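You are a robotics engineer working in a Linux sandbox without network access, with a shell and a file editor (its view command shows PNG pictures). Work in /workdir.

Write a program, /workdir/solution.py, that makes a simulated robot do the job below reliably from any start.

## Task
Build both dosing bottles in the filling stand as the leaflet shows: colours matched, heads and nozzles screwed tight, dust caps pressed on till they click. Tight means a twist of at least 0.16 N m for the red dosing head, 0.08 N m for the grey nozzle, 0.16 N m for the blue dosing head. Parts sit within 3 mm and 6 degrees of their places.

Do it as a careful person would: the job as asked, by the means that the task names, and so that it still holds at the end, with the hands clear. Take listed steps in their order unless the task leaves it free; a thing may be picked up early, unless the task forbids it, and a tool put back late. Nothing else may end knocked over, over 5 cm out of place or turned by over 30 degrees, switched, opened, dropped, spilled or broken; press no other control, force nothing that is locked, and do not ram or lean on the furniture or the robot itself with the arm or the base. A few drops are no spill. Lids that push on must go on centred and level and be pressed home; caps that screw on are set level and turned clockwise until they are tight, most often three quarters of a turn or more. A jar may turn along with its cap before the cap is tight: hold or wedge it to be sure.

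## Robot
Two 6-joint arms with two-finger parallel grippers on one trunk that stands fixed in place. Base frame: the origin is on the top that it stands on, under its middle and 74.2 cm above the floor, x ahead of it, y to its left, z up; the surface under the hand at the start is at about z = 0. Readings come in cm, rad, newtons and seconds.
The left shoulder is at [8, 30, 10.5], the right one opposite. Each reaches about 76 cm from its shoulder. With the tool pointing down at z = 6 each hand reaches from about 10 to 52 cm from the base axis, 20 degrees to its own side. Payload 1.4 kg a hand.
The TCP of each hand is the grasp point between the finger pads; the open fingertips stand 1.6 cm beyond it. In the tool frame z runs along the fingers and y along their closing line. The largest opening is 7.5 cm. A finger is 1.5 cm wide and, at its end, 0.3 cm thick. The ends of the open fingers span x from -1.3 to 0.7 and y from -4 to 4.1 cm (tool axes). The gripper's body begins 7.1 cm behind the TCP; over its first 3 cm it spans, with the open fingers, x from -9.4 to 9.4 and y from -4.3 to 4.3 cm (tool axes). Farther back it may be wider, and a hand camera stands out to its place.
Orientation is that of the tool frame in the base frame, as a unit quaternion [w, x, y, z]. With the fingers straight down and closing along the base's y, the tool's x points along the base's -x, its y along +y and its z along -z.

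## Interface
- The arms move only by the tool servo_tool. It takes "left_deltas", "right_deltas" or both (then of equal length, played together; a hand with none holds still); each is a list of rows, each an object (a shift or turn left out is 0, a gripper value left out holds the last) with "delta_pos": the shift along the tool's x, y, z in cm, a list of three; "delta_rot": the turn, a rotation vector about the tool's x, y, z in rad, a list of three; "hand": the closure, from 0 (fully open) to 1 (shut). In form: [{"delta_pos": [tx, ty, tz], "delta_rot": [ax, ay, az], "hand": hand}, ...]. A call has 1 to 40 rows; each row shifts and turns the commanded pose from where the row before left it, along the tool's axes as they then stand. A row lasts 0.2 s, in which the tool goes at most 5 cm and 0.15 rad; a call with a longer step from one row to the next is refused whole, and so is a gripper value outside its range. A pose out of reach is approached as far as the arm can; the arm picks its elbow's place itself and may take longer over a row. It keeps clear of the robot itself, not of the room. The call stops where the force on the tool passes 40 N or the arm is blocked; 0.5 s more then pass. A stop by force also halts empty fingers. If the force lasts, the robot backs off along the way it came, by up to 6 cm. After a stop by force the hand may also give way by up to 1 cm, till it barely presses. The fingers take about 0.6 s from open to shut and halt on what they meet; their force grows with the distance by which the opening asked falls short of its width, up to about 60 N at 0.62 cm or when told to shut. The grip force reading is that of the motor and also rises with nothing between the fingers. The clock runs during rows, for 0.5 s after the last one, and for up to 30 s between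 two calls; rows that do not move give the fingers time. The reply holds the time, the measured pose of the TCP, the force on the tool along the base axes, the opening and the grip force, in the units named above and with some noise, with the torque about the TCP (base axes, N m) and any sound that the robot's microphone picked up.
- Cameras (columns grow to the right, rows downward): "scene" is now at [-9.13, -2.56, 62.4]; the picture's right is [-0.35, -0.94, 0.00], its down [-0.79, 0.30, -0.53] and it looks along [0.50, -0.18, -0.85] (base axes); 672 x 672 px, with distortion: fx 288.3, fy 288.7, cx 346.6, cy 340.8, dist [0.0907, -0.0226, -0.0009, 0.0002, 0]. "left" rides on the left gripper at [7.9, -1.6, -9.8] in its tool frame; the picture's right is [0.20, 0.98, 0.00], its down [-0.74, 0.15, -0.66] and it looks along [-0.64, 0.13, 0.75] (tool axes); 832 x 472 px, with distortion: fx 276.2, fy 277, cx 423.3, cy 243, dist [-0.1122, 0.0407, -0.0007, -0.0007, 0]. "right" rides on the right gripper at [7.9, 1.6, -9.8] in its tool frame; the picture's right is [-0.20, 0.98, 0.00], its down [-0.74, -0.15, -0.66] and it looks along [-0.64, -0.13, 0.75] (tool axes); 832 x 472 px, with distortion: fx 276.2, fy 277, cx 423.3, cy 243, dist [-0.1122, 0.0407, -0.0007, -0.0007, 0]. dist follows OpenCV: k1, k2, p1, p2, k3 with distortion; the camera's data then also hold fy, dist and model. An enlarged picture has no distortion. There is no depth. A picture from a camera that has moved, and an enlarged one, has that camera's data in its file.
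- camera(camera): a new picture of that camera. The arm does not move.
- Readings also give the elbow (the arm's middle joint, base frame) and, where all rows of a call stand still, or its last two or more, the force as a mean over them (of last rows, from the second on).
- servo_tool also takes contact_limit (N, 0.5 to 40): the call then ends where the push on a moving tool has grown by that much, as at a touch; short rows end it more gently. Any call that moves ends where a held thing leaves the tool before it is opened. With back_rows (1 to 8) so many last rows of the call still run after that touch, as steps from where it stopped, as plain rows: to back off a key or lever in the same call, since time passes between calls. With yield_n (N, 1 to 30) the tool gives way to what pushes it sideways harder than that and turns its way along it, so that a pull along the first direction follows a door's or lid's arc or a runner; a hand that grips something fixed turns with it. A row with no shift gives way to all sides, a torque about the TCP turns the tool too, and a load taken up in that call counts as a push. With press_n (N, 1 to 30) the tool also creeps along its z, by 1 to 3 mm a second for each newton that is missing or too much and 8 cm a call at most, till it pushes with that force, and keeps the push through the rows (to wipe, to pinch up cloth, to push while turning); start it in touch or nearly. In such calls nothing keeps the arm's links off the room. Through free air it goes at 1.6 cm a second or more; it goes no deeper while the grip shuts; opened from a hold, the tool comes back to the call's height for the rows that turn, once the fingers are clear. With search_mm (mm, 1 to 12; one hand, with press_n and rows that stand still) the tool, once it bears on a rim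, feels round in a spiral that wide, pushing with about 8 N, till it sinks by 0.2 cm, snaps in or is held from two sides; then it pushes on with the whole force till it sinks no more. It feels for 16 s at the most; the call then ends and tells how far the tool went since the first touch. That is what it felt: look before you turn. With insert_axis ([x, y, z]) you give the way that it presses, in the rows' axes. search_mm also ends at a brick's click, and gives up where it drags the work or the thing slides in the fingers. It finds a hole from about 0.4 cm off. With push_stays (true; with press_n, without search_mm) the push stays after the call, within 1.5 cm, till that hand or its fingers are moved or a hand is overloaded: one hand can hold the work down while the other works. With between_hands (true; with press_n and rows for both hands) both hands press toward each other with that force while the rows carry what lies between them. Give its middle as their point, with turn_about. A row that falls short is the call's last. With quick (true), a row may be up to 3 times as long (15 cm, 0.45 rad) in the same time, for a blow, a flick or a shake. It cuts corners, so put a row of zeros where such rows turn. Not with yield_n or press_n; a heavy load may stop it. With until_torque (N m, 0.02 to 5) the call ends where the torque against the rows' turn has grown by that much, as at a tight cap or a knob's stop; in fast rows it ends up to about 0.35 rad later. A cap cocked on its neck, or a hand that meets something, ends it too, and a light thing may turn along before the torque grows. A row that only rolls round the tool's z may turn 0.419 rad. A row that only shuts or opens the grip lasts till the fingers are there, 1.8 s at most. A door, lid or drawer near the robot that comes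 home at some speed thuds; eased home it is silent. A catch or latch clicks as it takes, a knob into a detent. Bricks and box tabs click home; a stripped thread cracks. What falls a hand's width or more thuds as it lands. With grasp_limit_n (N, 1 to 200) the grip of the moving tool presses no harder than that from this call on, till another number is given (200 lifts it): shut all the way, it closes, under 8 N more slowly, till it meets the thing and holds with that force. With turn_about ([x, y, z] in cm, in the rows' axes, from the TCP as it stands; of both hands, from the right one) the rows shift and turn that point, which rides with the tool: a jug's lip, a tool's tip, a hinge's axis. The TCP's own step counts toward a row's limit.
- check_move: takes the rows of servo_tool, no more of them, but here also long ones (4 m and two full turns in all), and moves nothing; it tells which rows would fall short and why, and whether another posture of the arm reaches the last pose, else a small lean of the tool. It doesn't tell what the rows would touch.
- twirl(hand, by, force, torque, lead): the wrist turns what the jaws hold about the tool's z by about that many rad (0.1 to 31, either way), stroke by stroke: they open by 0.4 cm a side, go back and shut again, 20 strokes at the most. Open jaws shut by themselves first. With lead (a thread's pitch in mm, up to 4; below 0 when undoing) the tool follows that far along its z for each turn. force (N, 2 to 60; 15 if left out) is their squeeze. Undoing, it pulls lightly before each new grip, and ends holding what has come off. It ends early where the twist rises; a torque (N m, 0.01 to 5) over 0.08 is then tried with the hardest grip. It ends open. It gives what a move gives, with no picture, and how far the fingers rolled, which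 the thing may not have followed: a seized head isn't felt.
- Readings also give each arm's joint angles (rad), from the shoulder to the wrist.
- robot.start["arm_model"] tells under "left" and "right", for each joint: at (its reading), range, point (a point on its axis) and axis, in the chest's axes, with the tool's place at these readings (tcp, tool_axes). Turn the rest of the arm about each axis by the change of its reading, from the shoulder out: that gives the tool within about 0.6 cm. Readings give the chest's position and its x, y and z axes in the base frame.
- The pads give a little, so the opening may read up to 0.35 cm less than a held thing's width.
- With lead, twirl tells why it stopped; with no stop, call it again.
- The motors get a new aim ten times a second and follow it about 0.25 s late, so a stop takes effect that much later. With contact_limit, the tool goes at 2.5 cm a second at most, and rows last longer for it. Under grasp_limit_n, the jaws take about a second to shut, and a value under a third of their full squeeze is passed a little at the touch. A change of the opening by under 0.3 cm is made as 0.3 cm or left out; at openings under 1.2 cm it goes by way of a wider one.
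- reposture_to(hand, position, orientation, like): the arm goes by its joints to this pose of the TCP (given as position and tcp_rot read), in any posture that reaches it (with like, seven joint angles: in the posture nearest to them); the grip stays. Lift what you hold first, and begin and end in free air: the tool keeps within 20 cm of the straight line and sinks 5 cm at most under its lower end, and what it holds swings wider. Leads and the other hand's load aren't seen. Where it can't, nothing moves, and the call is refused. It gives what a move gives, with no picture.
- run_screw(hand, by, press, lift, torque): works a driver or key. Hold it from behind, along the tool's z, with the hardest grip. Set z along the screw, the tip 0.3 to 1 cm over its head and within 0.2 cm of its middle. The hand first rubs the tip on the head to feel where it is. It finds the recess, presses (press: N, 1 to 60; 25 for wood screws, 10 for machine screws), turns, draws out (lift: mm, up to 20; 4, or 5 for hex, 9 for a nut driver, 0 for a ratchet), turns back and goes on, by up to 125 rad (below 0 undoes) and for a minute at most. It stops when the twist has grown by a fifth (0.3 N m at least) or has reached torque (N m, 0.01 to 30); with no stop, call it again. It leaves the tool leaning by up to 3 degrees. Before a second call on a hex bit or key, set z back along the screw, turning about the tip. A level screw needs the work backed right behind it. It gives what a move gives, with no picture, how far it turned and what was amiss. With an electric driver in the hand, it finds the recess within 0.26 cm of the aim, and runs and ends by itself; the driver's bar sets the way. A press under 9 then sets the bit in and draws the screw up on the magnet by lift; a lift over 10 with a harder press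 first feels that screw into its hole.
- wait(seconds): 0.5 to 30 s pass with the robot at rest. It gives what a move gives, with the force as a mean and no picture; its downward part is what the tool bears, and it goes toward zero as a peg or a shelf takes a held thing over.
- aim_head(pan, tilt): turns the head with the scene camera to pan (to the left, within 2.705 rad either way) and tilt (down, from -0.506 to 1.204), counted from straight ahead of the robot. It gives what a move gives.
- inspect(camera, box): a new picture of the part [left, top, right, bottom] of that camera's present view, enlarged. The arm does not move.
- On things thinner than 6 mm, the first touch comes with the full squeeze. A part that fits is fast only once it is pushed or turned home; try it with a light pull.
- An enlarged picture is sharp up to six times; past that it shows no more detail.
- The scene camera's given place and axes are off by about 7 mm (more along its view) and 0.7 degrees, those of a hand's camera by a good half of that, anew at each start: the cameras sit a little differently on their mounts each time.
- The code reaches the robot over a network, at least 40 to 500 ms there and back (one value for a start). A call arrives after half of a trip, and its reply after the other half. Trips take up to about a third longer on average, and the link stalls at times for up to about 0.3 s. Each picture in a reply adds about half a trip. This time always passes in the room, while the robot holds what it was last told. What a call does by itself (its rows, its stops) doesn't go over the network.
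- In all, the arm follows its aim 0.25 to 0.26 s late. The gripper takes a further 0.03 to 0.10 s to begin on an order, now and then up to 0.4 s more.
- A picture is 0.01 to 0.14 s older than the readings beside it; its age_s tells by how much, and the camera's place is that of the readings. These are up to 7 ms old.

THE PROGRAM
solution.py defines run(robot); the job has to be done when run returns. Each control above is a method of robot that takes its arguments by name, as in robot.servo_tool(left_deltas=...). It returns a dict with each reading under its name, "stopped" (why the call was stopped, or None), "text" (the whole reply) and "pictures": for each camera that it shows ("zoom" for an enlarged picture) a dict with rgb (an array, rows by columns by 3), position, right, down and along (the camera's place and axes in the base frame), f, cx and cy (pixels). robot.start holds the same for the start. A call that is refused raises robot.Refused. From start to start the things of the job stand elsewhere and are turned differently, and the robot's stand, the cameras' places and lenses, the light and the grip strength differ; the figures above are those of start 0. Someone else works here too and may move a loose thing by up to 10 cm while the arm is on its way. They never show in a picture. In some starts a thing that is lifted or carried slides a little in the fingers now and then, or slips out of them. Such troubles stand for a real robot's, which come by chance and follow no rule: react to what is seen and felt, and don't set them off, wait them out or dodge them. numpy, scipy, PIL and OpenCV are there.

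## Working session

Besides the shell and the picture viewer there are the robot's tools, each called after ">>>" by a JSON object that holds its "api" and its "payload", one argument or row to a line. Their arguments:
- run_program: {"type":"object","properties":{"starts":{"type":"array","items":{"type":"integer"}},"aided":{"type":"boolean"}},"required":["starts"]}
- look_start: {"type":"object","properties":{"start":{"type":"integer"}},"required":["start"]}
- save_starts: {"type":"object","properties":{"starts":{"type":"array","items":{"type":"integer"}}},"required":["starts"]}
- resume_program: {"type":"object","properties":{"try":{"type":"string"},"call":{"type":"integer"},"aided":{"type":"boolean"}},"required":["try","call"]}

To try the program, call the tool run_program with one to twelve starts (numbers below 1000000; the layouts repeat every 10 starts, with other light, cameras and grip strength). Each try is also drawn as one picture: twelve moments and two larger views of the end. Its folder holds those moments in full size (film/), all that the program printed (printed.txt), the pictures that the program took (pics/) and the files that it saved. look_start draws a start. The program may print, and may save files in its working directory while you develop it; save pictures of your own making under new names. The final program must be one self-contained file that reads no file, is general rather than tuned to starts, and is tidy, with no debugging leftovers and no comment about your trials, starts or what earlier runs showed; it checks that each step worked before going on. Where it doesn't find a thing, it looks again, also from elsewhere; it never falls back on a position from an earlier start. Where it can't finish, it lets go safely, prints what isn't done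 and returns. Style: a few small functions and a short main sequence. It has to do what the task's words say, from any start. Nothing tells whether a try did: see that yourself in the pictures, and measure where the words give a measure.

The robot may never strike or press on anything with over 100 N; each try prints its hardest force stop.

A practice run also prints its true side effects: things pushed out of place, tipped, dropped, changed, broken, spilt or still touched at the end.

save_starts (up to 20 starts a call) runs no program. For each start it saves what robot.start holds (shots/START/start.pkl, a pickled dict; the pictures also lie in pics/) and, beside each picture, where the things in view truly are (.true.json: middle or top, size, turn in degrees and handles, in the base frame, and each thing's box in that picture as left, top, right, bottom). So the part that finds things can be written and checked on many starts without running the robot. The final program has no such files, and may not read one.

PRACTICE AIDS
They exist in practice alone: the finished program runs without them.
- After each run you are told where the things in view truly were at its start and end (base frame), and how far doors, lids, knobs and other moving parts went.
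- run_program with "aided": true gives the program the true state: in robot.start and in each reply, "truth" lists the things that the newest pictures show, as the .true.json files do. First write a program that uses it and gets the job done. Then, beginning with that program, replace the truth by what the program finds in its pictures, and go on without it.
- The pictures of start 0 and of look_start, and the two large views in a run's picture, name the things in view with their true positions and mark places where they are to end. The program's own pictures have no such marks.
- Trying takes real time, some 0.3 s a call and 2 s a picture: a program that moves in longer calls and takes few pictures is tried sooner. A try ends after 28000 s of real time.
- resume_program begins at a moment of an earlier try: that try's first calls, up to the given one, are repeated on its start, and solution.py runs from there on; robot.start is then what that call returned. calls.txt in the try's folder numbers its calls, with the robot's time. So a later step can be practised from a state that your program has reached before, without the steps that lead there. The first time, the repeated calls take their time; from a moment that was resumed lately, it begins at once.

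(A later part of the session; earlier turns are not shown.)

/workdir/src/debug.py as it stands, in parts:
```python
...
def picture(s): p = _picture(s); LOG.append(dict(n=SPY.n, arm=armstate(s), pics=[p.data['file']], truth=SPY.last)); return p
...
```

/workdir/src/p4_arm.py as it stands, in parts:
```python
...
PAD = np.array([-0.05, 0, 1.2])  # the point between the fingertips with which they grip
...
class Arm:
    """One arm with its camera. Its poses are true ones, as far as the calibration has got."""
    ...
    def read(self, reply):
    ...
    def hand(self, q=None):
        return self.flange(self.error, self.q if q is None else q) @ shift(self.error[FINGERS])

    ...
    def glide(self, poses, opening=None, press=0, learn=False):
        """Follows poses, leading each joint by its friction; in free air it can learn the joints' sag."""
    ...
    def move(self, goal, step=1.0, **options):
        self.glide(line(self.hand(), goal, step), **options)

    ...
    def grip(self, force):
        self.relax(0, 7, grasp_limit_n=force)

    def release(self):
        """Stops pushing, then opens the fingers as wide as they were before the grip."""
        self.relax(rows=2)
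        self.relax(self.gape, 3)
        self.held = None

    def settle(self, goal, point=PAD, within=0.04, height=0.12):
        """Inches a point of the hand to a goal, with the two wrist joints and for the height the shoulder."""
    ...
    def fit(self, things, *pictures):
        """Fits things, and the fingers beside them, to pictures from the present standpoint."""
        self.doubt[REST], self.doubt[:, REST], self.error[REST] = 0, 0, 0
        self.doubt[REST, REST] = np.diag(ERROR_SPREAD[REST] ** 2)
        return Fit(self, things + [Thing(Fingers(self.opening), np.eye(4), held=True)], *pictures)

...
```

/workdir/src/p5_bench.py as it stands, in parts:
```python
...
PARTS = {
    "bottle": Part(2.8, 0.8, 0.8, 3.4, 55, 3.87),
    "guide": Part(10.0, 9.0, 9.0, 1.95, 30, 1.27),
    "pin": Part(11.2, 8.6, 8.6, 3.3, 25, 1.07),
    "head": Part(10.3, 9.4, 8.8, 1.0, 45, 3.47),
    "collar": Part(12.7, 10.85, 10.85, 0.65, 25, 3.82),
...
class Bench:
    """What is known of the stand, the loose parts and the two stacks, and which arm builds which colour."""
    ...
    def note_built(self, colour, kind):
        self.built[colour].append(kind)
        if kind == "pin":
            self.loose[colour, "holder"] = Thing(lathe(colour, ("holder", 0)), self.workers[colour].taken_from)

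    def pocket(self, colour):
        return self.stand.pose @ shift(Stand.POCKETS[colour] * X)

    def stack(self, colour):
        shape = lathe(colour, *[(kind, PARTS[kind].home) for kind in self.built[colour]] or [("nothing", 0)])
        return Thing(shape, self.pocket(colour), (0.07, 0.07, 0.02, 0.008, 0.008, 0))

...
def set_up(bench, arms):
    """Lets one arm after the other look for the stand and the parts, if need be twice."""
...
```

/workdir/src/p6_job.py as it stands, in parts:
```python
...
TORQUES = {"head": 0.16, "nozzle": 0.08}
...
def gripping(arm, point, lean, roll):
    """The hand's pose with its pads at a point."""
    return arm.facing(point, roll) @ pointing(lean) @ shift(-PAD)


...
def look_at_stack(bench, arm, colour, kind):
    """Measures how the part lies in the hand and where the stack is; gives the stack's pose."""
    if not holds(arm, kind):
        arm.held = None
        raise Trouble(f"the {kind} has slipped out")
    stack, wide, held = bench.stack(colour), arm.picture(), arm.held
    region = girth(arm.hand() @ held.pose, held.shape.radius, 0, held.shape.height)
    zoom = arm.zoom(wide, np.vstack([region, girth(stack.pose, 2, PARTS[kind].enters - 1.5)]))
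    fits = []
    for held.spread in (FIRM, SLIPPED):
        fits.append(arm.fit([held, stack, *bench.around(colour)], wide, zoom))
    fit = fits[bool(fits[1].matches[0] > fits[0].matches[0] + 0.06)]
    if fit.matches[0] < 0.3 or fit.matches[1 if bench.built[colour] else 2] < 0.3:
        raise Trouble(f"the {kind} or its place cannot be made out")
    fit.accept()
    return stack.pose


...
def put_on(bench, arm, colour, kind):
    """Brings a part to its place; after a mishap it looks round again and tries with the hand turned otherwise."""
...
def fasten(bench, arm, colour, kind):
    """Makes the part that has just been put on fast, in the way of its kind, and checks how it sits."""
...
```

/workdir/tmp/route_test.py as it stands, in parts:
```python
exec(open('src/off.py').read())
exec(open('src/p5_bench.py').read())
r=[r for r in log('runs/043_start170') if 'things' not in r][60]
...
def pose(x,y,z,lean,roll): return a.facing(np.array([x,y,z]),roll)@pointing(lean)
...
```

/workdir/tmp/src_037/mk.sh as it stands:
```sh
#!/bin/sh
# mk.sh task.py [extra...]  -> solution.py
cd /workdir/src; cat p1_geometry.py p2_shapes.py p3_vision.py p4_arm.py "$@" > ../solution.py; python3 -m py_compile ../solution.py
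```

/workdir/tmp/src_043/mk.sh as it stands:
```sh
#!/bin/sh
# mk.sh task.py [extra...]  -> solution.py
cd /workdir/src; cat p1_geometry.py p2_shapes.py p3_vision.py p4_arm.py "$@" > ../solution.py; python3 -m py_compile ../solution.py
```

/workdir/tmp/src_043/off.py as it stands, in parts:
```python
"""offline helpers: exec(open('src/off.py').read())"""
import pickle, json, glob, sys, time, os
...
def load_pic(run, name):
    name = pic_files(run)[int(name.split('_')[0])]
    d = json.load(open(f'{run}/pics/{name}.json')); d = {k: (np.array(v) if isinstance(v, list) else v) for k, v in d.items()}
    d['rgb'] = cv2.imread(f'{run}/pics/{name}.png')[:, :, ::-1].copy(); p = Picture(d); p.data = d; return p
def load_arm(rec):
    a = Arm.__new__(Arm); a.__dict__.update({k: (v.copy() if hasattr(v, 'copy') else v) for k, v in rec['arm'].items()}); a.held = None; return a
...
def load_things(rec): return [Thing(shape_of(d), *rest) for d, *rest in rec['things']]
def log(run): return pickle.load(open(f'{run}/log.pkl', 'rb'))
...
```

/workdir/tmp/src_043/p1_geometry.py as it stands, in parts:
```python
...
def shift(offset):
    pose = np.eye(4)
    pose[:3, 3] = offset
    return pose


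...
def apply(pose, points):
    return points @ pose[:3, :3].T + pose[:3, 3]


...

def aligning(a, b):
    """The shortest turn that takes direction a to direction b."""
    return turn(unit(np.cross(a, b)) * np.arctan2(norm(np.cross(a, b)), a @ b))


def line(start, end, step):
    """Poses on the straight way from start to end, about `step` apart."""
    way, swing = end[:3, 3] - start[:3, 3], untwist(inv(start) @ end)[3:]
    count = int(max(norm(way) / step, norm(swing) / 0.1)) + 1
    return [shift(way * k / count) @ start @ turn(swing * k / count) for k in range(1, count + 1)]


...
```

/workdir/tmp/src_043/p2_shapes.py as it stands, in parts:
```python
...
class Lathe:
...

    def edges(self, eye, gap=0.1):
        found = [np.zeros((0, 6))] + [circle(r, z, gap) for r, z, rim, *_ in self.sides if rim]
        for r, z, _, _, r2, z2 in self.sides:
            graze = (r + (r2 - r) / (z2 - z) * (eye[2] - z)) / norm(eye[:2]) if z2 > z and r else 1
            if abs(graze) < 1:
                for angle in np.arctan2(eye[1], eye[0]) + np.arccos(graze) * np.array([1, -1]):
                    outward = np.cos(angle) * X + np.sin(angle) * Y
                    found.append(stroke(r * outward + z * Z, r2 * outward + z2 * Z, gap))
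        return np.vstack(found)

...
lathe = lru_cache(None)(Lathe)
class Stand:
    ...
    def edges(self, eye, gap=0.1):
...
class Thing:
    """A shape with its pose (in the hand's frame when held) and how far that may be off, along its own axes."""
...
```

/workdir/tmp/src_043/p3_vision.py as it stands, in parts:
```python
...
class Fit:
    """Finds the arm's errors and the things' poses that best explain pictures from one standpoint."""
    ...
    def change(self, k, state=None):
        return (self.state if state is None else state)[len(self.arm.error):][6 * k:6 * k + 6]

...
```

```bash
cd /workdir && python3 - <<'E'
p='src/p6_job.py'; s=open(p).read()
s=s.replace("if fit.matches[0] < 0.3 or fit.matches[1 if bench.built[colour] else 2] < 0.3:","if fit.matches[0] < 0.5 or fit.matches[1 if bench.built[colour] else 2] < 0.22:")
open(p,'w').write(s)
E
cat > src/undo.py <<'E'

def yaws(bench, arm, kind):
    arm.picture(); T = [t for t in SPY.last]
    st = bench.pocket('red')[:3, 3]
    def get(word): 
        c = [t for t in T if word in t['name'] and t['foot_top_z'][0] > 0.6 and 'tray' not in t['name']]
        return (c[0]['yaw'], c[0]['foot_top_z'][0]) if c else None
    return get('oxide'), get('head'), get('nozzle')
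def undo(bench, arm, colour, kind, press):
    part, axis = PARTS[kind], bench.stack(colour).pose
    def turning(height, rolls): return [gripping(arm, apply(axis, height * Z), 0, roll) for roll in rolls]
    height = part.home + part.grip
    arm.move(turning(height, [arm.roll()])[0], 0.6)
    arm.glide(turning(height, [*np.arange(arm.roll(), -1.2, -0.125), -1.2]))
    arm.settle(apply(axis, height * Z), within=0.07, height=0.15)
    arm.grip(part.squeeze)
    print(kind, 'undo, press', press, yaws(bench, arm, kind))
    for n, roll in enumerate(np.arange(-1.15, 1.0, 0.1)):
        arm.glide(turning(apply(arm.hand(), PAD)[2], [roll]), press=press)
        print('  %.2f Mz %.2f Fz %.0f' % (arm.roll(), arm.moment[2], arm.force[2]), yaws(bench, arm, kind) if n % 3 == 0 else '')
    print(kind, 'forward again')
    for n, roll in enumerate(np.arange(0.8, -1.5, -0.1)):
        arm.glide(turning(apply(arm.hand(), PAD)[2], [roll]), press=press)
        print('  %.2f Mz %.2f Fz %.0f' % (arm.roll(), arm.moment[2], arm.force[2]), yaws(bench, arm, kind) if n % 3 == 0 else '')
    arm.release()
def _run(robot):
    arms = [Arm(robot, side) for side in ("right", "left")]
    bench = Bench(); set_up(bench, arms); arm = bench.workers['red']
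    for kind in list(PARTS)[:6]:
        put_on(bench, arm, 'red', kind); fasten(bench, arm, 'red', kind)
        if kind in TORQUES:
            undo(bench, arm, 'red', kind, 25); fasten(bench, arm, 'red', kind)
        bench.note_built('red', kind)
E
sh src/mk.sh p5_bench.py p6_job.py debug.py undo.py
```

```text
(no output)
```

>>> {"api": "run_program", "payload": {
  "starts": [197],
  "aided": true
}}

```text
start 197: the program ran to its end; ended at 1197 s after 679 calls; force stops 0; side effects: none; picture: runs/049_start197/film.png
truly, at the start (base frame, cm): filling stand middle [22.5, -39.4, 1.4], turned -88.0 degrees; iron oxide bottle middle [23.1, -1.9, 5.0], turned -87.0 degrees; pin guide middle [17.1, -14.2, 1.5], turned -87.0 degrees; dosing pin middle [23.6, -7.9, 3.0], turned -87.0 degrees; hanger collar middle [16.5, -2.2, 0.8], turned -87.0 degrees; cobalt oxide bottle middle [24.3, -73.6, 5.0], turned -88.0 degrees; pin guide middle [17.2, -61.9, 1.5], turned -88.0 degrees; dosing pin middle [24.3, -67.6, 3.0], turned -88.0 degrees; hanger collar middle [17.7, -73.9, 0.8], turned -88.0 degrees; red dosing head middle [24.0, -19.9, 3.1], turned 93.0 degrees; grey nozzle middle [17.4, -20.2, 1.7], turned 93.0 degrees; red dust cap middle [16.8, -8.2, 2.5], turned 93.0 degrees; blue dosing head middle [23.6, -55.7, 3.1], turned 92.0 degrees; grey nozzle middle [17.0, -55.9, 1.7], turned 92.0 degrees; blue dust cap middle [17.5, -67.9, 2.5], turned 92.0 degrees; dosing bottle leaflet middle [50.3, -33.5, 13.3], turned -88.0 degrees
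truly, at the end (base frame, cm): filling stand middle [22.5, -39.4, 1.4], turned -88.0 degrees; iron oxide bottle middle [22.4, -33.7, 5.4], turned -62.0 degrees; hanger collar middle [22.4, -33.7, 11.2], turned -98.0 degrees; cobalt oxide bottle middle [24.3, -73.6, 5.0], turned -88.0 degrees; pin guide middle [17.2, -61.9, 1.5], turned -88.0 degrees; dosing pin middle [24.3, -67.6, 3.0], turned -88.0 degrees; hanger collar middle [17.7, -73.9, 0.8], turned -88.0 degrees; red dosing head middle [22.4, -33.7, 11.5], turned 161.0 degrees; grey nozzle middle [22.4, -33.7, 14.3], turned 131.0 degrees; red dust cap middle [16.8, -8.2, 2.5], turned 93.0 degrees; blue dosing head middle [23.6, -55.7, 3.1], turned 92.0 degrees; grey nozzle middle [17.0, -55.9, 1.7], turned 92.0 degrees; blue dust cap middle [17.5, -67.9, 2.5], turned 92.0 degrees; grey head tray middle [20.3, -11.1, 1.0], turned -87.0 degrees; dosing bottle leaflet middle [50.3, -33.5, 13.3], turned -88.0 degrees; beige head tray middle [20.8, -64.8, 1.0], turned -88.0 degrees
9 Fz 21 
  0.50 Mz 0.07 Fz 25 ((25.0, 0.8), (-32.0, 8.9), None)
  0.40 Mz 0.07 Fz 26 
  0.30 Mz 0.08 Fz 24 
  0.20 Mz 0.08 Fz 24 ((25.0, 0.8), (-50.0, 8.9), None)
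  0.11 Mz 0.08 Fz 26 
  0.01 Mz 0.07 Fz 23 
  -0.09 Mz 0.05 Fz 22 ((24.0, 0.8), (-66.0, 8.8), None)
  -0.20 Mz 0.08 Fz 22 
  -0.29 Mz 0.07 Fz 26 
  -0.39 Mz 0.06 Fz 26 ((23.0, 0.8), (-83.0, 8.8), None)
  -0.49 Mz 0.09 Fz 25 
  -0.58 Mz 0.19 Fz 26 
  -0.67 Mz 0.19 Fz 27 ((21.0, 0.8), (-100.0, 8.8), None)
  -0.77 Mz 0.22 Fz 25 
  -0.86 Mz 0.27 Fz 25 
  -0.96 Mz 0.25 Fz 25 ((16.0, 0.8), (-115.0, 8.8), None)
  -1.06 Mz 0.23 Fz 25 
  -1.16 Mz 0.36 Fz 25 
  -1.25 Mz 0.43 Fz 26 ((5.0, 0.8), (-131.0, 8.8), None)
  -1.35 Mz 0.40 Fz 25 
nozzle undo, press 25 ((112.0, 0.8), (-24.0, 8.8), (-55.0, 13.0))
  -1.17 Mz -0.17 Fz 21 ((113.0, 0.8), (-23.0, 8.8), (-53.0, 13.0))
  -1.07 Mz -0.18 Fz 25 
  -0.96 Mz -0.15 Fz 24 
  -0.86 Mz -0.12 Fz 26 ((116.0, 0.8), (-20.0, 8.8), (-36.0, 13.0))
  -0.76 Mz -0.09 Fz 22 
  -0.65 Mz -0.05 Fz 23 
  -0.54 Mz -0.03 Fz 22 ((118.0, 0.8), (-19.0, 8.8), (-18.0, 13.0))
  -0.45 Mz -0.01 Fz 26 
  -0.35 Mz -0.05 Fz 23 
  -0.25 Mz -0.03 Fz 25 ((118.0, 0.8), (-18.0, 8.8), (-1.0, 13.0))
  -0.16 Mz -0.06 Fz 25 
  -0.06 Mz -0.02 Fz 24 
  0.04 Mz -0.05 Fz 24 ((119.0, 0.8), (-17.0, 8.8), (16.0, 13.0))
  0.15 Mz -0.02 Fz 26 
  0.24 Mz -0.05 Fz 25 
  0.34 Mz -0.02 Fz 22 ((120.0, 0.8), (-17.0, 8.8), (33.0, 13.1))
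  0.45 Mz -0.03 Fz 25 
  0.54 Mz -0.04 Fz 25 
  0.64 Mz -0.05 Fz 24 ((120.0, 0.8), (-16.0, 8.8), (50.0, 13.1))
  0.74 Mz -0.01 Fz 25 
  0.84 Mz -0.07 Fz 26 
  0.93 Mz -0.02 Fz 25 ((121.0, 0.8), (-15.0, 8.8), (67.0, 13.1))
nozzle forward again
  0.79 Mz 0.07 Fz 23 ((121.0, 0.8), (-15.0, 8.8), (59.0, 13.1))
  0.70 Mz 0.04 Fz 24 
  0.60 Mz 0.04 Fz 25 
  0.50 Mz 0.09 Fz 23 ((121.0, 0.8), (-16.0, 8.8), (42.0, 13.1))
  0.40 Mz 0.05 Fz 27 
  0.30 Mz 0.06 Fz 27 
  0.20 Mz 0.06 Fz 25 ((120.0, 0.8), (-16.0, 8.8), (25.0, 13.0))
  0.10 Mz 0.08 Fz 27 
  -0.00 Mz 0.02 Fz 24 
  -0.10 Mz 0.04 Fz 24 ((120.0, 0.8), (-17.0, 8.8), (8.0, 13.0))
  -0.20 Mz 0.03 Fz 24 
  -0.30 Mz 0.06 Fz 27 
  -0.40 Mz 0.00 Fz 26 ((119.0, 0.8), (-17.0, 8.8), (-10.0, 13.0))
  -0.49 Mz 0.06 Fz 26 
  -0.59 Mz 0.04 Fz 26 
  -0.69 Mz 0.07 Fz 25 ((119.0, 0.8), (-18.0, 8.8), (-27.0, 13.0))
  -0.79 Mz 0.10 Fz 24 
  -0.88 Mz 0.15 Fz 26 
  -0.98 Mz 0.15 Fz 26 ((116.0, 0.8), (-20.0, 8.8), (-44.0, 13.0))
  -1.08 Mz 0.14 Fz 25 
  -1.16 Mz 0.30 Fz 26 
  -1.26 Mz 0.32 Fz 24 ((111.0, 0.8), (-25.0, 8.8), (-56.0, 13.0))
  -1.36 Mz 0.29 Fz 25
```

```bash
cd /workdir; head -32 runs/049_start197/printed.txt; grep -n "glide [0-9]\|is_seated\|>> screw" runs/049_start197/log.txt | sed 's/miss \[[^]]*\]//; s/tcp \[[^]]*\]//' | awk '!/glide 25/' | cut -c1-260 | sed 's/d\[[^]]*\]//g'
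```

```text
head undo, press 25 ((6.0, 0.8), (-131.0, 8.8), None)
  -1.17 Mz -0.22 Fz 23 ((8.0, 0.8), (-129.0, 8.8), None)
  -1.08 Mz -0.27 Fz 24 
  -0.98 Mz -0.32 Fz 24 
  -0.88 Mz -0.32 Fz 25 ((16.0, 0.8), (-112.0, 8.8), None)
  -0.77 Mz -0.25 Fz 24 
  -0.67 Mz -0.23 Fz 26 
  -0.55 Mz -0.10 Fz 23 ((19.0, 0.8), (-93.0, 8.8), None)
  -0.45 Mz -0.08 Fz 27 
  -0.36 Mz -0.07 Fz 25 
  -0.26 Mz -0.10 Fz 28 ((21.0, 0.8), (-76.0, 8.8), None)
  -0.16 Mz -0.09 Fz 28 
  -0.06 Mz -0.06 Fz 26 
  0.04 Mz -0.04 Fz 26 ((22.0, 0.8), (-59.0, 8.9), None)
  0.14 Mz -0.10 Fz 27 
  0.24 Mz -0.07 Fz 26 
  0.34 Mz -0.08 Fz 26 ((23.0, 0.8), (-42.0, 8.9), None)
  0.44 Mz -0.07 Fz 25 
  0.54 Mz -0.07 Fz 25 
  0.63 Mz -0.07 Fz 25 ((25.0, 0.8), (-25.0, 8.9), None)
  0.74 Mz -0.09 Fz 26 
  0.83 Mz -0.06 Fz 26 
  0.94 Mz -0.07 Fz 25 ((26.0, 0.8), (-7.0, 8.9), None)
head forward again
  0.79 Mz 0.05 Fz 24 ((26.0, 0.8), (-15.0, 8.9), None)
  0.70 Mz 0.08 Fz 27 
  0.59 Mz 0.09 Fz 21 
  0.50 Mz 0.07 Fz 25 ((25.0, 0.8), (-32.0, 8.9), None)
  0.40 Mz 0.07 Fz 26 
  0.30 Mz 0.08 Fz 24 
  0.20 Mz 0.08 Fz 24 ((25.0, 0.8), (-50.0, 8.9), None)
  0.11 Mz 0.08 Fz 26 
98: 160  311.4    is_seated True | bottle  z0.8 t0 y-171.0
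128: 193  360.5    is_seated True | bottle  z0.8 t0 y-171.0; guide  z9.0 t0 y-154.0
158: 224  408.3    is_seated True | bottle  z0.8 t0 y-171.0; guide  z9.0 t0 y-156.0; pin  z8.6 t0 y-149.0
186: 254  454.7 >> screw red head
191: 264  472.0    glide 9   F [-1.5  1.   8.2] Mz 0.05 open 3.49
192: 265  474.9    glide 9   F [-1.5  1.3  8.7] Mz 0.03 open 3.49
193: 266  477.5    glide 9   F [ 0.9 -0.6 11. ] Mz 0.10 open 3.49
194: 267  480.2    glide 9   F [ 0.6 -1.3  9.7] Mz 0.04 open 3.49
198: 276  499.0    glide 9   F [-1.6  0.2  8.8] Mz 0.05 open 3.47
199: 277  501.8    glide 9   F [-3.3  2.4  8.7] Mz 0.05 open 3.47
200: 278  504.5    glide 9   F [1.  0.2 9.3] Mz 0.06 open 3.47
201: 279  507.2    glide 9   F [ 1.8 -0.5  8.7] Mz 0.03 open 3.47
205: 286  524.0    glide 9   F [-1.2  0.7  7.6] Mz 0.04 open 3.47
206: 287  526.8    glide 9   F [-1.9  1.1  6.3] Mz 0.05 open 3.47
207: 288  529.5    glide 9   F [1.2 0.3 8.1] Mz 0.07 open 3.47
208: 289  532.2    glide 9   F [1.3 0.9 8.7] Mz 0.09 open 3.47
212: 299  552.5    glide 9   F [-1.7  0.8  7.8] Mz 0.05 open 3.47
213: 300  555.4    glide 9   F [-1.2  0.9  9.6] Mz 0.05 open 3.47
214: 301  558.1    glide 9   F [ 0.2 -1.4  9.3] Mz 0.05 open 3.47
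215: 302  560.8    glide 9   F [1.9 0.3 9.1] Mz 0.05 open 3.47
219: 310  579.7    glide 9   F [-1.6  1.2  9.2] Mz 0.24 open 3.47
220: 311  582.6    glide 13   F [-2.8  1.3 12.5] Mz 0.23 open 3.47
221: 312  585.2    glide 17   F [ 1.   0.1 15.9] Mz 0.33 open 3.47
222: 313  587.9    glide 17   F [-1.7  0.  18.8] Mz 0.19 open 3.47
226: 322  607.2    glide 21   F [-1.4  0.6 18.5] Mz 0.42 open 3.49
229: 329  615.9    is_seated True | bottle  z0.8 t0 y6.0; guide  z9.0 t0 y19.0; pin  z8.6 t0 y23.0; head  z8.8 t0 y-131.0
280: 399  709.8 >> screw red head
285: 409  729.4    glide 9   F [-0.9  0.9  7.9] Mz 0.24 open 3.47
286: 410  732.3    glide 13   F [-0.7  1.5 12.7] Mz 0.32 open 3.47
287: 411  734.9    glide 13   F [ 0.4 -1.4 14.4] Mz 0.30 open 3.47
290: 418  743.2    is_seated True | bottle  z0.8 t0 y-130.0; guide  z9.0 t0 y-115.0; pin  z8.6 t0 y-114.0; head  z8.8 t0 y94.0
320: 449  795.9    is_seated True | bottle  z0.8 t0 y-130.0; guide  z9.0 t0 y-115.0; pin  z8.6 t0 y-114.0; collar  z10.8 t0 y-168.0; head  z8.8 t0 y94.0
348: 481  839.6 >> screw red nozzle
353: 491  856.4    glide 9   F [-0.6  0.8  5.5] Mz 0.02 open 2.14
354: 492  859.6    glide 9   F [ 0.1  0.7 10.9] Mz 0.03 open 2.14
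358: 499  875.0    glide 9   F [-2.1  2.   7.5] Mz 0.05 open 2.18
359: 500  878.3    glide 9   F [0.  1.3 9.7] Mz 0.02 open 2.18
363: 508  894.9    glide 9   F [-1.9  1.2  6.6] Mz 0.04 open 2.19
364: 509  898.1    glide 9   F [0.4 1.  9.1] Mz 0.06 open 2.19
368: 517  914.8    glide 9   F [-0.9  0.8  7.6] Mz 0.03 open 2.19
369: 518  918.0    glide 9   F [0.2 1.  8.8] Mz 0.05 open 2.19
373: 527  935.8    glide 9   F [-1.6  1.4  6.1] Mz 0.08 open 2.18
374: 528  939.0    glide 9   F [1.  0.5 9.8] Mz 0.05 open 2.18
378: 535  954.6    glide 9   F [-1.7  0.9  8.1] Mz 0.06 open 2.16
379: 536  957.9    glide 9   F [0.6 0.8 9.6] Mz 0.01 open 2.16
383: 543  973.5    glide 9   F [-0.7  1.1  4.8] Mz 0.04 open 2.16
384: 544  976.7    glide 9   F [0.3 0.4 8.6] Mz 0.04 open 2.16
388: 551  992.1    glide 9   F [-2.2  0.9  7.4] Mz 0.01 open 2.18
389: 552  995.5    glide 9   F [ 0.1  1.  10.2] Mz 0.02 open 2.18
393: 559 1011.1    glide 9   F [-1.7  1.5  7.4] Mz 0.07 open 2.19
394: 560 1014.4    glide 9   F [0.4 0.3 9.2] Mz 0.03 open 2.19
398: 568 1031.1    glide 9   F [-1.8  0.6  5.4] Mz 0.11 open 2.18
399: 569 1034.5    glide 13   F [ 0.5 -0.1 12.8] Mz 0.24 open 2.18
403: 578 1052.2    glide 13   F [-1.3  0.3  8.7] Mz 0.22 open 2.16
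406: 585 1059.9    is_seated True | bottle  z0.8 t0 y112.0; guide  z9.0 t0 y127.0; pin  z8.6 t0 y128.0; collar  z10.8 t0 y76.0; head  z8.8 t0 y-24.0; nozzle  z13.0 t0 y-55.0
457: 654 1149.5 >> screw red nozzle
462: 663 1168.0    glide 9   F [-2.2  1.2  8.2] Mz 0.17 open 2.14
463: 664 1171.2    glide 13   F [ 0.3  0.5 12.8] Mz 0.24 open 2.13
467: 672 1188.0    glide 13   F [-1.8  0.5 12. ] Mz 0.26 open 2.16
470: 679 1195.8    is_seated True | bottle  z0.8 t0 y-62.0; guide  z9.0 t0 y-47.0; pin  z8.6 t0 y-46.0; collar  z10.8 t0 y-98.0; head  z8.8 t0 y161.0; nozzle  z13.0 t0 y131.0
```

```bash
cd /workdir && sh src/mk.sh p5_bench.py p6_job.py && awk 'length>120' solution.py; wc -l solution.py; python3 - <<'E'
import ast,builtins,collections
src=open('/workdir/solution.py').read(); t=ast.parse(src)
defs=[n.name for n in ast.walk(t) if isinstance(n,(ast.FunctionDef,ast.ClassDef))]
names=collections.Counter([n.id for n in ast.walk(t) if isinstance(n,ast.Name) and isinstance(n.ctx,ast.Load)]+[n.attr for n in ast.walk(t) if isinstance(n,ast.Attribute) and isinstance(n.ctx,ast.Load)])
print('unused defs',[d for d in defs if not names[d] and not d.startswith('__')])
stored={n.id for n in ast.walk(t) if isinstance(n,ast.Name) and isinstance(n.ctx,ast.Store)}|{n.attr for n in ast.walk(t) if isinstance(n,ast.Attribute) and isinstance(n.ctx,ast.Store)}
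print('unused stores',[s for s in stored if not names[s]])
args={a.arg for n in ast.walk(t) if isinstance(n,ast.arguments) for a in n.args+([n.vararg] if n.vararg else [])+([n.kwarg] if n.kwarg else [])}
imp={(a.asname or a.name) for n in ast.walk(t) if isinstance(n,(ast.Import,ast.ImportFrom)) for a in n.names}
print('undefined',{n.id for n in ast.walk(t) if isinstance(n,ast.Name)}-stored-args-imp-set(defs)-set(dir(builtins)))
for n in ast.walk(t):
    if isinstance(n,ast.FunctionDef):
        used={x.id for x in ast.walk(n) if isinstance(x,ast.Name)}
        u=[a.arg for a in n.args.args if a.arg not in used and a.arg!='self']
        if u: print('unused args',n.name,u)
print(sorted([(n.end_lineno-n.lineno+1,n.name) for n in ast.walk(t) if isinstance(n,ast.FunctionDef)],reverse=True)[:8])
E
sed -n '/    def at_radius/,/    def over/p' solution.py; sed -n '/^def press_on/,$p' solution.py
```

```text
1294 solution.py
unused defs ['aligning', 'run']
unused stores ['_']
undefined {'trouble'}
unused args edges ['eye']
unused args spots ['_eye']
unused args edges ['eye']
[(38, 'screw'), (31, 'insert'), (30, 'pick'), (23, 'route'), (20, 'refine'), (19, 'run'), (18, 'settle'), (18, 'search')]
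    def at_radius(self, pose, radius):
        """The pose, shifted toward or away from the arm's foot."""
        return shift((radius - self.polar(pose[:3, 3])[0]) * self.facing(pose[:3, 3])[:3, 0]) @ pose

    def route(self, goal, obstacles):
        """Poses from here to a goal: up, across over all obstacles, and down.

        The way across is straight, so as to stay over the work, but for a bend round the arm's foot.
        """
        ends = self.hand(), goal
        raised = [shift(max(11 - end[2, 3], 0) * Z) @ end for end in ends]
        radii, angles = np.transpose([self.polar(end[:3, 3]) for end in ends])
        radii, swing = np.maximum(radii, BEND), np.ptp(angles) / np.pi
        first, last = (self.solve(self.at_radius(end, radius))[0] for end, radius in zip(raised, radii))
        poses = raised[:1]
        for share in np.linspace(0, 1, int(max(abs(last - first)) / 0.18) + 2):
            shares = np.array([1 - share, share])
            straight = np.sinc(swing) / np.sum(shares * np.sinc(shares * swing) / radii)
            poses += line(poses[-1], self.at_radius(self.hand(shares @ [first, last]), max(straight, BEND)), 2)
        poses += line(poses[-1], raised[1], 2)
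        places = np.array([pose[:3, 3] for pose in poses])
        margin = 1.3 + (0.15 * self.held.shape.height if self.held else 0)  # what is held may slide down
        heights = places[:, 2] + [max(self.lack(pose, obstacles, margin), 0) for pose in poses]
        apart = norm(places[:, None, :2] - places[:, :2], axis=2)
        heights = (heights - np.maximum(apart - 2, 0)).max(axis=1)
        poses = [shift((height - pose[2, 3]) * Z) @ pose for pose, height in zip(poses, heights)]
        return line(ends[0], poses[0], 1.5) + poses + line(poses[-1], goal, 1.0)

    def travel(self, goal, obstacles, opening=None):
        self.get_in_step(anyway=True)
        self.glide(self.route(goal, obstacles), opening)

    def over(self, pose, obstacles, margin=1.3):
def press_on(bench, arm, colour):
    """Presses the cap down firmly, harder still if it has not clicked, and lets go; if need be grips it first."""
    part, clicked = PARTS["cap"], False
    if not arm.held:
        point = apply(bench.stack(colour).pose, (part.rests + part.grip) * Z)
        arm.move(gripping(arm, point, LEANS[0], 0), 0.4)
        arm.settle(point, within=0.07, height=0.15)
        arm.grip(part.squeeze)
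    with suppress(Trouble):
        for force in range(8, 33, 3):
            if holds(arm, "cap") and (force <= 20 or not clicked):
                arm.glide([arm.hand()] * 2, press=force)
                clicked |= "snap" in arm.heard or "click" in arm.heard
    arm.release()
    if not clicked:
        raise Trouble("the cap does not click")


def is_seated(bench, arm, colour, kind, height, roll=0):
    """Opens, raises and rolls the hand, and checks in a picture that a part sits upright at a height of its stack."""
    stack, shape = bench.stack(colour), lathe(colour, (kind, 0))
    seat = stack.pose @ shift(height * Z)
    top = max(seat[2, 3] + shape.height, stack.shape.height)
    arm.release()
    arm.move(arm.over(arm.hand() @ turn(roll * Z), [(stack.place, 2, top)], 0.6), 0.6)
    wide = arm.picture()
    zoom = arm.zoom(wide, girth(seat, 2, -1, shape.height))
    fit = arm.fit([Thing(shape, seat, (0.08, 0.08, 0.3, 0.03, 0.03, 0)), stack, *bench.around(colour)], wide, zoom)
    change = fit.change(0)
    return fit.matches[0] > 0.3 and abs(change[:3]).max() < 0.4 and norm(change[3:]) < 0.12


def free_hand(bench, arm):
    """Puts a part that is still held back where it came from, and raises the open hand."""
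    if arm.held and arm.opening > 0.2:
        back = arm.taken_from @ inv(arm.held.pose)
        arm.travel(shift(2 * Z) @ back, bench.obstacles())
        arm.settle(apply(arm.taken_from, 2 * Z), arm.held.place)
        arm.move(back, 0.3)
    arm.release()
    arm.move(arm.over(arm.hand(), bench.obstacles(stray=10)), 0.6)


def put_on(bench, arm, colour, kind):
    """Brings a part to its place; after a mishap it looks round again and tries with the hand turned otherwise."""
    for attempt, liking in enumerate((0, 0, 0, 0.8, -0.8, 1.5)):
        rolls = sorted(ROLLS, key=lambda roll: abs(roll - liking))
        try:
            pick(bench, arm, colour, kind, rolls, wary=attempt < 2)
            return insert(bench, arm, colour, kind, rolls)
        except Trouble as trouble:
            print(f"{colour} bottle: {trouble}")
            lost_over_stack = not arm.held and norm((arm.hand() - bench.pocket(colour))[:2, 3]) < 2
            if lost_over_stack and is_seated(bench, arm, colour, kind, PARTS[kind].rests):
                return None
            free_hand(bench, arm)
            follow_stand(bench, arm)
            survey(bench, arm, colour, bench.trays[colour])
    raise Trouble(f"the {kind} could not be put on")


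def fasten(bench, arm, colour, kind):
    """Makes the part that has just been put on fast, in the way of its kind, and checks how it sits."""
    to_press = kind == "cap"
    for roll in (0, 0.5, -1):
        with suppress(Trouble):
            if kind in TORQUES:
                screw(bench, arm, colour, kind)
            if to_press:
                press_on(bench, arm, colour)
                to_press = False
            if is_seated(bench, arm, colour, kind, PARTS[kind].home, roll):
                return
    raise Trouble(f"the {kind} does not sit as it should")


def run(robot):
    arms = [Arm(robot, side) for side in ("right", "left")]
    bench, steps = Bench(), list(product(PARTS, Stand.POCKETS))
    try:
        set_up(bench, arms)
        while steps:
            kind, colour = steps[0]
            put_on(bench, bench.workers[colour], colour, kind)
            fasten(bench, bench.workers[colour], colour, kind)
            bench.note_built(colour, kind)
            steps.pop(0)
            if len(bench.crew) > 1:
                park(bench.workers[colour], bench.obstacles(stray=10))
    except (Trouble, robot.Refused) as trouble:
        print(f"Stopped: {trouble}. Not done:", ", ".join(f"{colour} {kind}" for kind, colour in steps))
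    for arm in bench.crew:
        with suppress(Trouble, robot.Refused):
            free_hand(bench, arm)
            park(arm, bench.obstacles(stray=10))
```

```bash
cd /workdir && python3 - <<'E'
import re
p='src/p1_geometry.py'; s=open(p).read()
a=s.index("def aligning"); b=s.index("def line(")
open(p,'w').write(s[:a]+s[b:])
p='src/p2_shapes.py'; s=open(p).read()
s=s.replace("""    def edges(self, eye, gap=0.1):
        x, y, z, gap""","""    def edges(self, _eye, gap=0.1):
        x, y, z, gap""").replace("""    def edges(self, eye, gap=0.1):
        outer =""","""    def edges(self, _eye, gap=0.1):
        outer =""")
open(p,'w').write(s)
E
cat > tmp/absent.py <<'E'
exec(open('src/off.py').read()); exec(open('src/p5_bench.py').read())
import collections
from multiprocessing import Pool
K=list(PARTS)
def job(run):
    out=[]
    for r in log(run):
        if 'things' in r and r['things'][0][2]==(0.08, 0.08, 0.3, 0.03, 0.03, 0):
            T=load_things(r); kind=T[0].shape.pieces[0][0]; colour=T[0].shape.colour
            out.append(('true',kind,r['matches'][0],True))
            if kind=='cap': continue
            nxt=K[K.index(kind)+1]; a=load_arm(r); pics=[load_pic(run,n) for n in r['pics']]
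            stack=Thing(lathe(colour,*[(k,PARTS[k].home) for k in K[:K.index(kind)+1]]),T[1].pose,T[1].spread)
            part=Thing(lathe(colour,(nxt,0)),T[1].pose@shift(PARTS[nxt].rests*Z),T[0].spread)
            f=Fit(a,[part,stack,*T[2:]],*pics); c=f.change(0)
            out.append(('absent',nxt,f.matches[0],abs(c[:3]).max()<0.4 and norm(c[3:])<0.12))
    return out
D=collections.defaultdict(list)
for o in Pool(4).map(job,sorted(glob.glob('runs/048*')+glob.glob('runs/043*'))):
    for a,k,m,ok in o: D[k,a].append(m*ok)
for k in sorted(D): print(k,len(D[k]),np.percentile(D[k],[0,5,50,95,100]).round(2))
E
nproc; OMP_NUM_THREADS=1 timeout 570 python3 tmp/absent.py
```

```text
2
('bottle', 'true') 36 [0.44 0.72 0.78 0.82 0.83]
('cap', 'absent') 36 [0.   0.   0.   0.28 0.3 ]
('cap', 'true') 36 [0.88 0.9  0.94 0.97 0.97]
('collar', 'absent') 36 [0.   0.   0.   0.35 0.4 ]
('collar', 'true') 36 [0.81 0.86 0.95 0.99 0.99]
('guide', 'absent') 36 [0.   0.   0.   0.   0.39]
('guide', 'true') 36 [0.8  0.84 0.88 0.9  0.91]
('head', 'absent') 36 [0.   0.   0.13 0.21 0.29]
('head', 'true') 36 [0.66 0.67 0.71 0.75 0.76]
('nozzle', 'absent') 36 [0.  0.  0.  0.  0.4]
('nozzle', 'true') 36 [0.6  0.61 0.76 0.82 0.84]
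('pin', 'absent') 36 [0. 0. 0. 0. 0.]
('pin', 'true') 36 [0.46 0.78 0.86 0.91 0.92]
```

```bash
cd /workdir && for f in runs/0[34]*/log.txt; do awk -v f=${f:5:12} '/is_seated/ && p ~ / fit / {split(p,a," "); if (a[5]<0.6) print f, p} {p=$0}' $f | cut -c1-200; done
```

```text
034_start23/  536  790.0 fit head 0.47 [-0.22  0.06 -0.04] [-0.4  0. ] | pin* 0.63 [-0.02 -0.03  0.01] [-0.1 -0.5] | stand 0.64 | pin* 0.54 [-0.14  0.05 -0.  ] [0.5 0.4] | fingers 0.80 cam [-0.031  0.
036_start101  969 1422.5 fit nozzle 0.53 [-0.16  0.01  0.02] [1.2 1.2] | collar* 0.48 [-0.08  0.   -0.01] [0.1 0.2] | stand 0.66 | collar* 0.78 [ 0.07 -0.04  0.01] [0.4 0.3] | fingers 0.62 cam [ 0.056
037_start111  290  474.5 fit bottle 0.57 [ 0.03 -0.02 -0.17] [-0.1 -0.3] | nothing 0.00 [-0. -0. -0.] [-0. -0.] | stand 0.87 | bottle 0.44 [ 0.07 -0.06 -0.02] [0.2 0.3] | fingers 0.79 cam [-0.043 -0.1
037_start122  343  536.4 fit pin 0.49 [ 0.06 -0.05  0.05] [ 4.  -2.6] | guide* 0.71 [-0.06  0.04 -0.  ] [0.7 0.5] | stand 0.74 | guide* 0.80 [ 0.01 -0.   -0.02] [ 0.1 -0.4] | fingers 0.96 cam [-0.021 
038_start133  843 1628.6 fit nozzle 0.54 [-0.12  0.03  0.22] [-1.6  1.7] | collar* 0.48 [0.04 0.1  0.02] [-0.2  0.5] | stand 0.92 | nozzle* 0.00 [0. 0. 0.] [0. 0.] | fingers 0.77 cam [ 0.01  -0.014 -0
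038_start135  728 1249.6 fit nozzle 0.48 [-0.2   0.12 -0.52] [ 3.6 -2.5] | collar* 0.67 [-0.02  0.04  0.01] [-0.5  0.4] | stand 0.59 | collar* 0.73 [ 0.1 -0.  -0. ] [ 0.  -0.3] | fingers 0.99 cam [ 0.
038_start135  746 1282.1 fit nozzle 0.44 [-0.08  0.07 -0.42] [-1.4 -4.9] | collar* 0.62 [0.07 0.03 0.01] [-0.2  0.2] | stand 0.74 | collar* 0.76 [0.13 0.03 0.01] [ 0.1 -0.5] | fingers 0.67 cam [ 0.012
038_start138  290  564.7 fit pin 0.51 [-0.04  0.04  0.15] [ 5.2 -2.6] | guide* 0.74 [-0.08  0.06  0.01] [ 0.7 -0.1] | stand 0.61 | guide* 0.79 [-0.02 -0.02 -0.01] [ 0.1 -0.4] | fingers 0.97 cam [ 0.01
038_start141  289  452.2 fit bottle 0.57 [ 0.05 -0.03 -0.28] [-0.2 -1. ] | nothing 0.00 [-0. -0. -0.] [-0. -0.] | stand 0.85 | bottle 0.63 [ 0.01 -0.12 -0.02] [-0.6  0.1] | fingers 0.80 cam [ 0.028 -0
042_start153 1355 2165.8 fit nozzle 0.57 [ 0.13 -0.05 -0.01] [-2.1 -1.6] | collar* 0.76 [ 0.09 -0.08 -0.  ] [-0.5 -0.1] | stand 1.00 | nozzle* 0.59 [ 0.01 -0.02 -0.01] [-0.7  0.3] | fingers 1.00 cam [
042_start155 1448 2868.1 fit nozzle 0.59 [-0.04  0.04  0.29] [0.4 1.2] | collar* 0.49 [0.02 0.09 0.01] [0.9 0.9] | stand 0.66 | nozzle* 0.00 [-0. -0. -0.] [-0. -0.] | fingers 0.95 cam [ 0.031  0.041 -
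042_start161  373  591.7 fit bottle 0.59 [ 0.02  0.01 -0.04] [0.1 0.3] | nothing 0.00 [0. 0. 0.] [0. 0.] | stand 0.87 | bottle 0.83 [ 0.02 -0.13 -0.02] [-0.5  0.2] | fingers 0.89 cam [ 0.038 -0.078 -0
043_start175  318  622.5 fit pin 0.46 [-0.07  0.06 -0.12] [3.7 0.4] | guide* 0.69 [-0.05  0.03  0.  ] [ 0.6 -0. ] | stand 0.70 | guide* 0.64 [-0.    0.01 -0.01] [ 0.4 -0.5] | fingers 1.00 cam [-0.031 
043_start181  274  423.4 fit bottle 0.44 [-0.03 -0.02 -0.37] [-0.  -1.1] | nothing 0.00 [0. 0. 0.] [0. 0.] | stand 0.80 | bottle 0.43 [ 0.05 -0.09 -0.01] [-0.  0.] | fingers 0.78 cam [ 0.002 -0.12  -0
045_start182  299  550.3 fit pin 0.46 [ 0.01 -0.01 -0.09] [ 3.2 -2.2] | guide* 0.76 [-0.06  0.02  0.01] [ 0.7 -0.1] | stand 0.91 | guide* 0.71 [ 0.05  0.01 -0.01] [-0.  -0.8] | fingers 0.74 cam [ 0.00
045_start182  896 1741.8 fit nozzle 0.54 [0.01 0.11 0.31] [ 1.3 -1.5] | collar* 0.73 [0.06 0.01 0.01] [0.5 0.5] | stand 0.75 | nozzle* 0.67 [-0.03  0.09  0.  ] [0.3 0.1] | fingers 0.81 cam [ 0.015  0.
```

```bash
cd /workdir && sed -i 's/return fit.matches\[0\] > 0.3 and abs(change/return fit.matches[0] > 0.45 and abs(change/' src/p6_job.py && sh src/mk.sh p5_bench.py p6_job.py && awk 'length>120' solution.py; grep -n "0.45 and abs" solution.py; sed -n 60,72p solution.py; rm -rf tmp/src_050; cp -r src tmp/src_050; md5sum solution.py; cat > tmp/fin.py <<'E'
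# first against last film frame, for each run of a batch
import glob,sys,numpy as np
from PIL import Image, ImageDraw
runs=sorted(glob.glob(sys.argv[1])); W=Image.new('RGB',(1600,400*((len(runs)+3)//4)))
for i,r in enumerate(runs):
    fs=sorted(glob.glob(r+'/film/*'))
    a,b=(np.array(Image.open(f).convert('L').resize((400,400))) for f in (fs[0],fs[-1]))
    im=Image.fromarray(np.dstack([a,b,b])); ImageDraw.Draw(im).text((5,5),r[-8:],fill=(255,255,0)); W.paste(im,((i%4)*400,(i//4)*400))
W.save('tmp/m.png')
E
```

```text
1224:    return fit.matches[0] > 0.45 and abs(change[:3]).max() < 0.4 and norm(change[3:]) < 0.12
    count = int(max(norm(way) / step, norm(swing) / 0.1)) + 1
    return [shift(way * k / count) @ start @ turn(swing * k / count) for k in range(1, count + 1)]


def jacobian(pose_of, values):
    """How a pose shifts and turns, along the outer axes, with each of the values that it depends on."""
    here = pose_of(values)
    columns = []
    for step in 1e-5 * np.eye(len(values)):
        there = pose_of(values + step)
        spin = there[:3, :3] @ here[:3, :3].T
        columns.append(np.r_[there[:3, 3] - here[:3, 3], spin[2, 1], spin[0, 2], spin[1, 0]])
    return np.array(columns).T / 1e-5
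51e0a51979079533045eaf3649602513  solution.py
```

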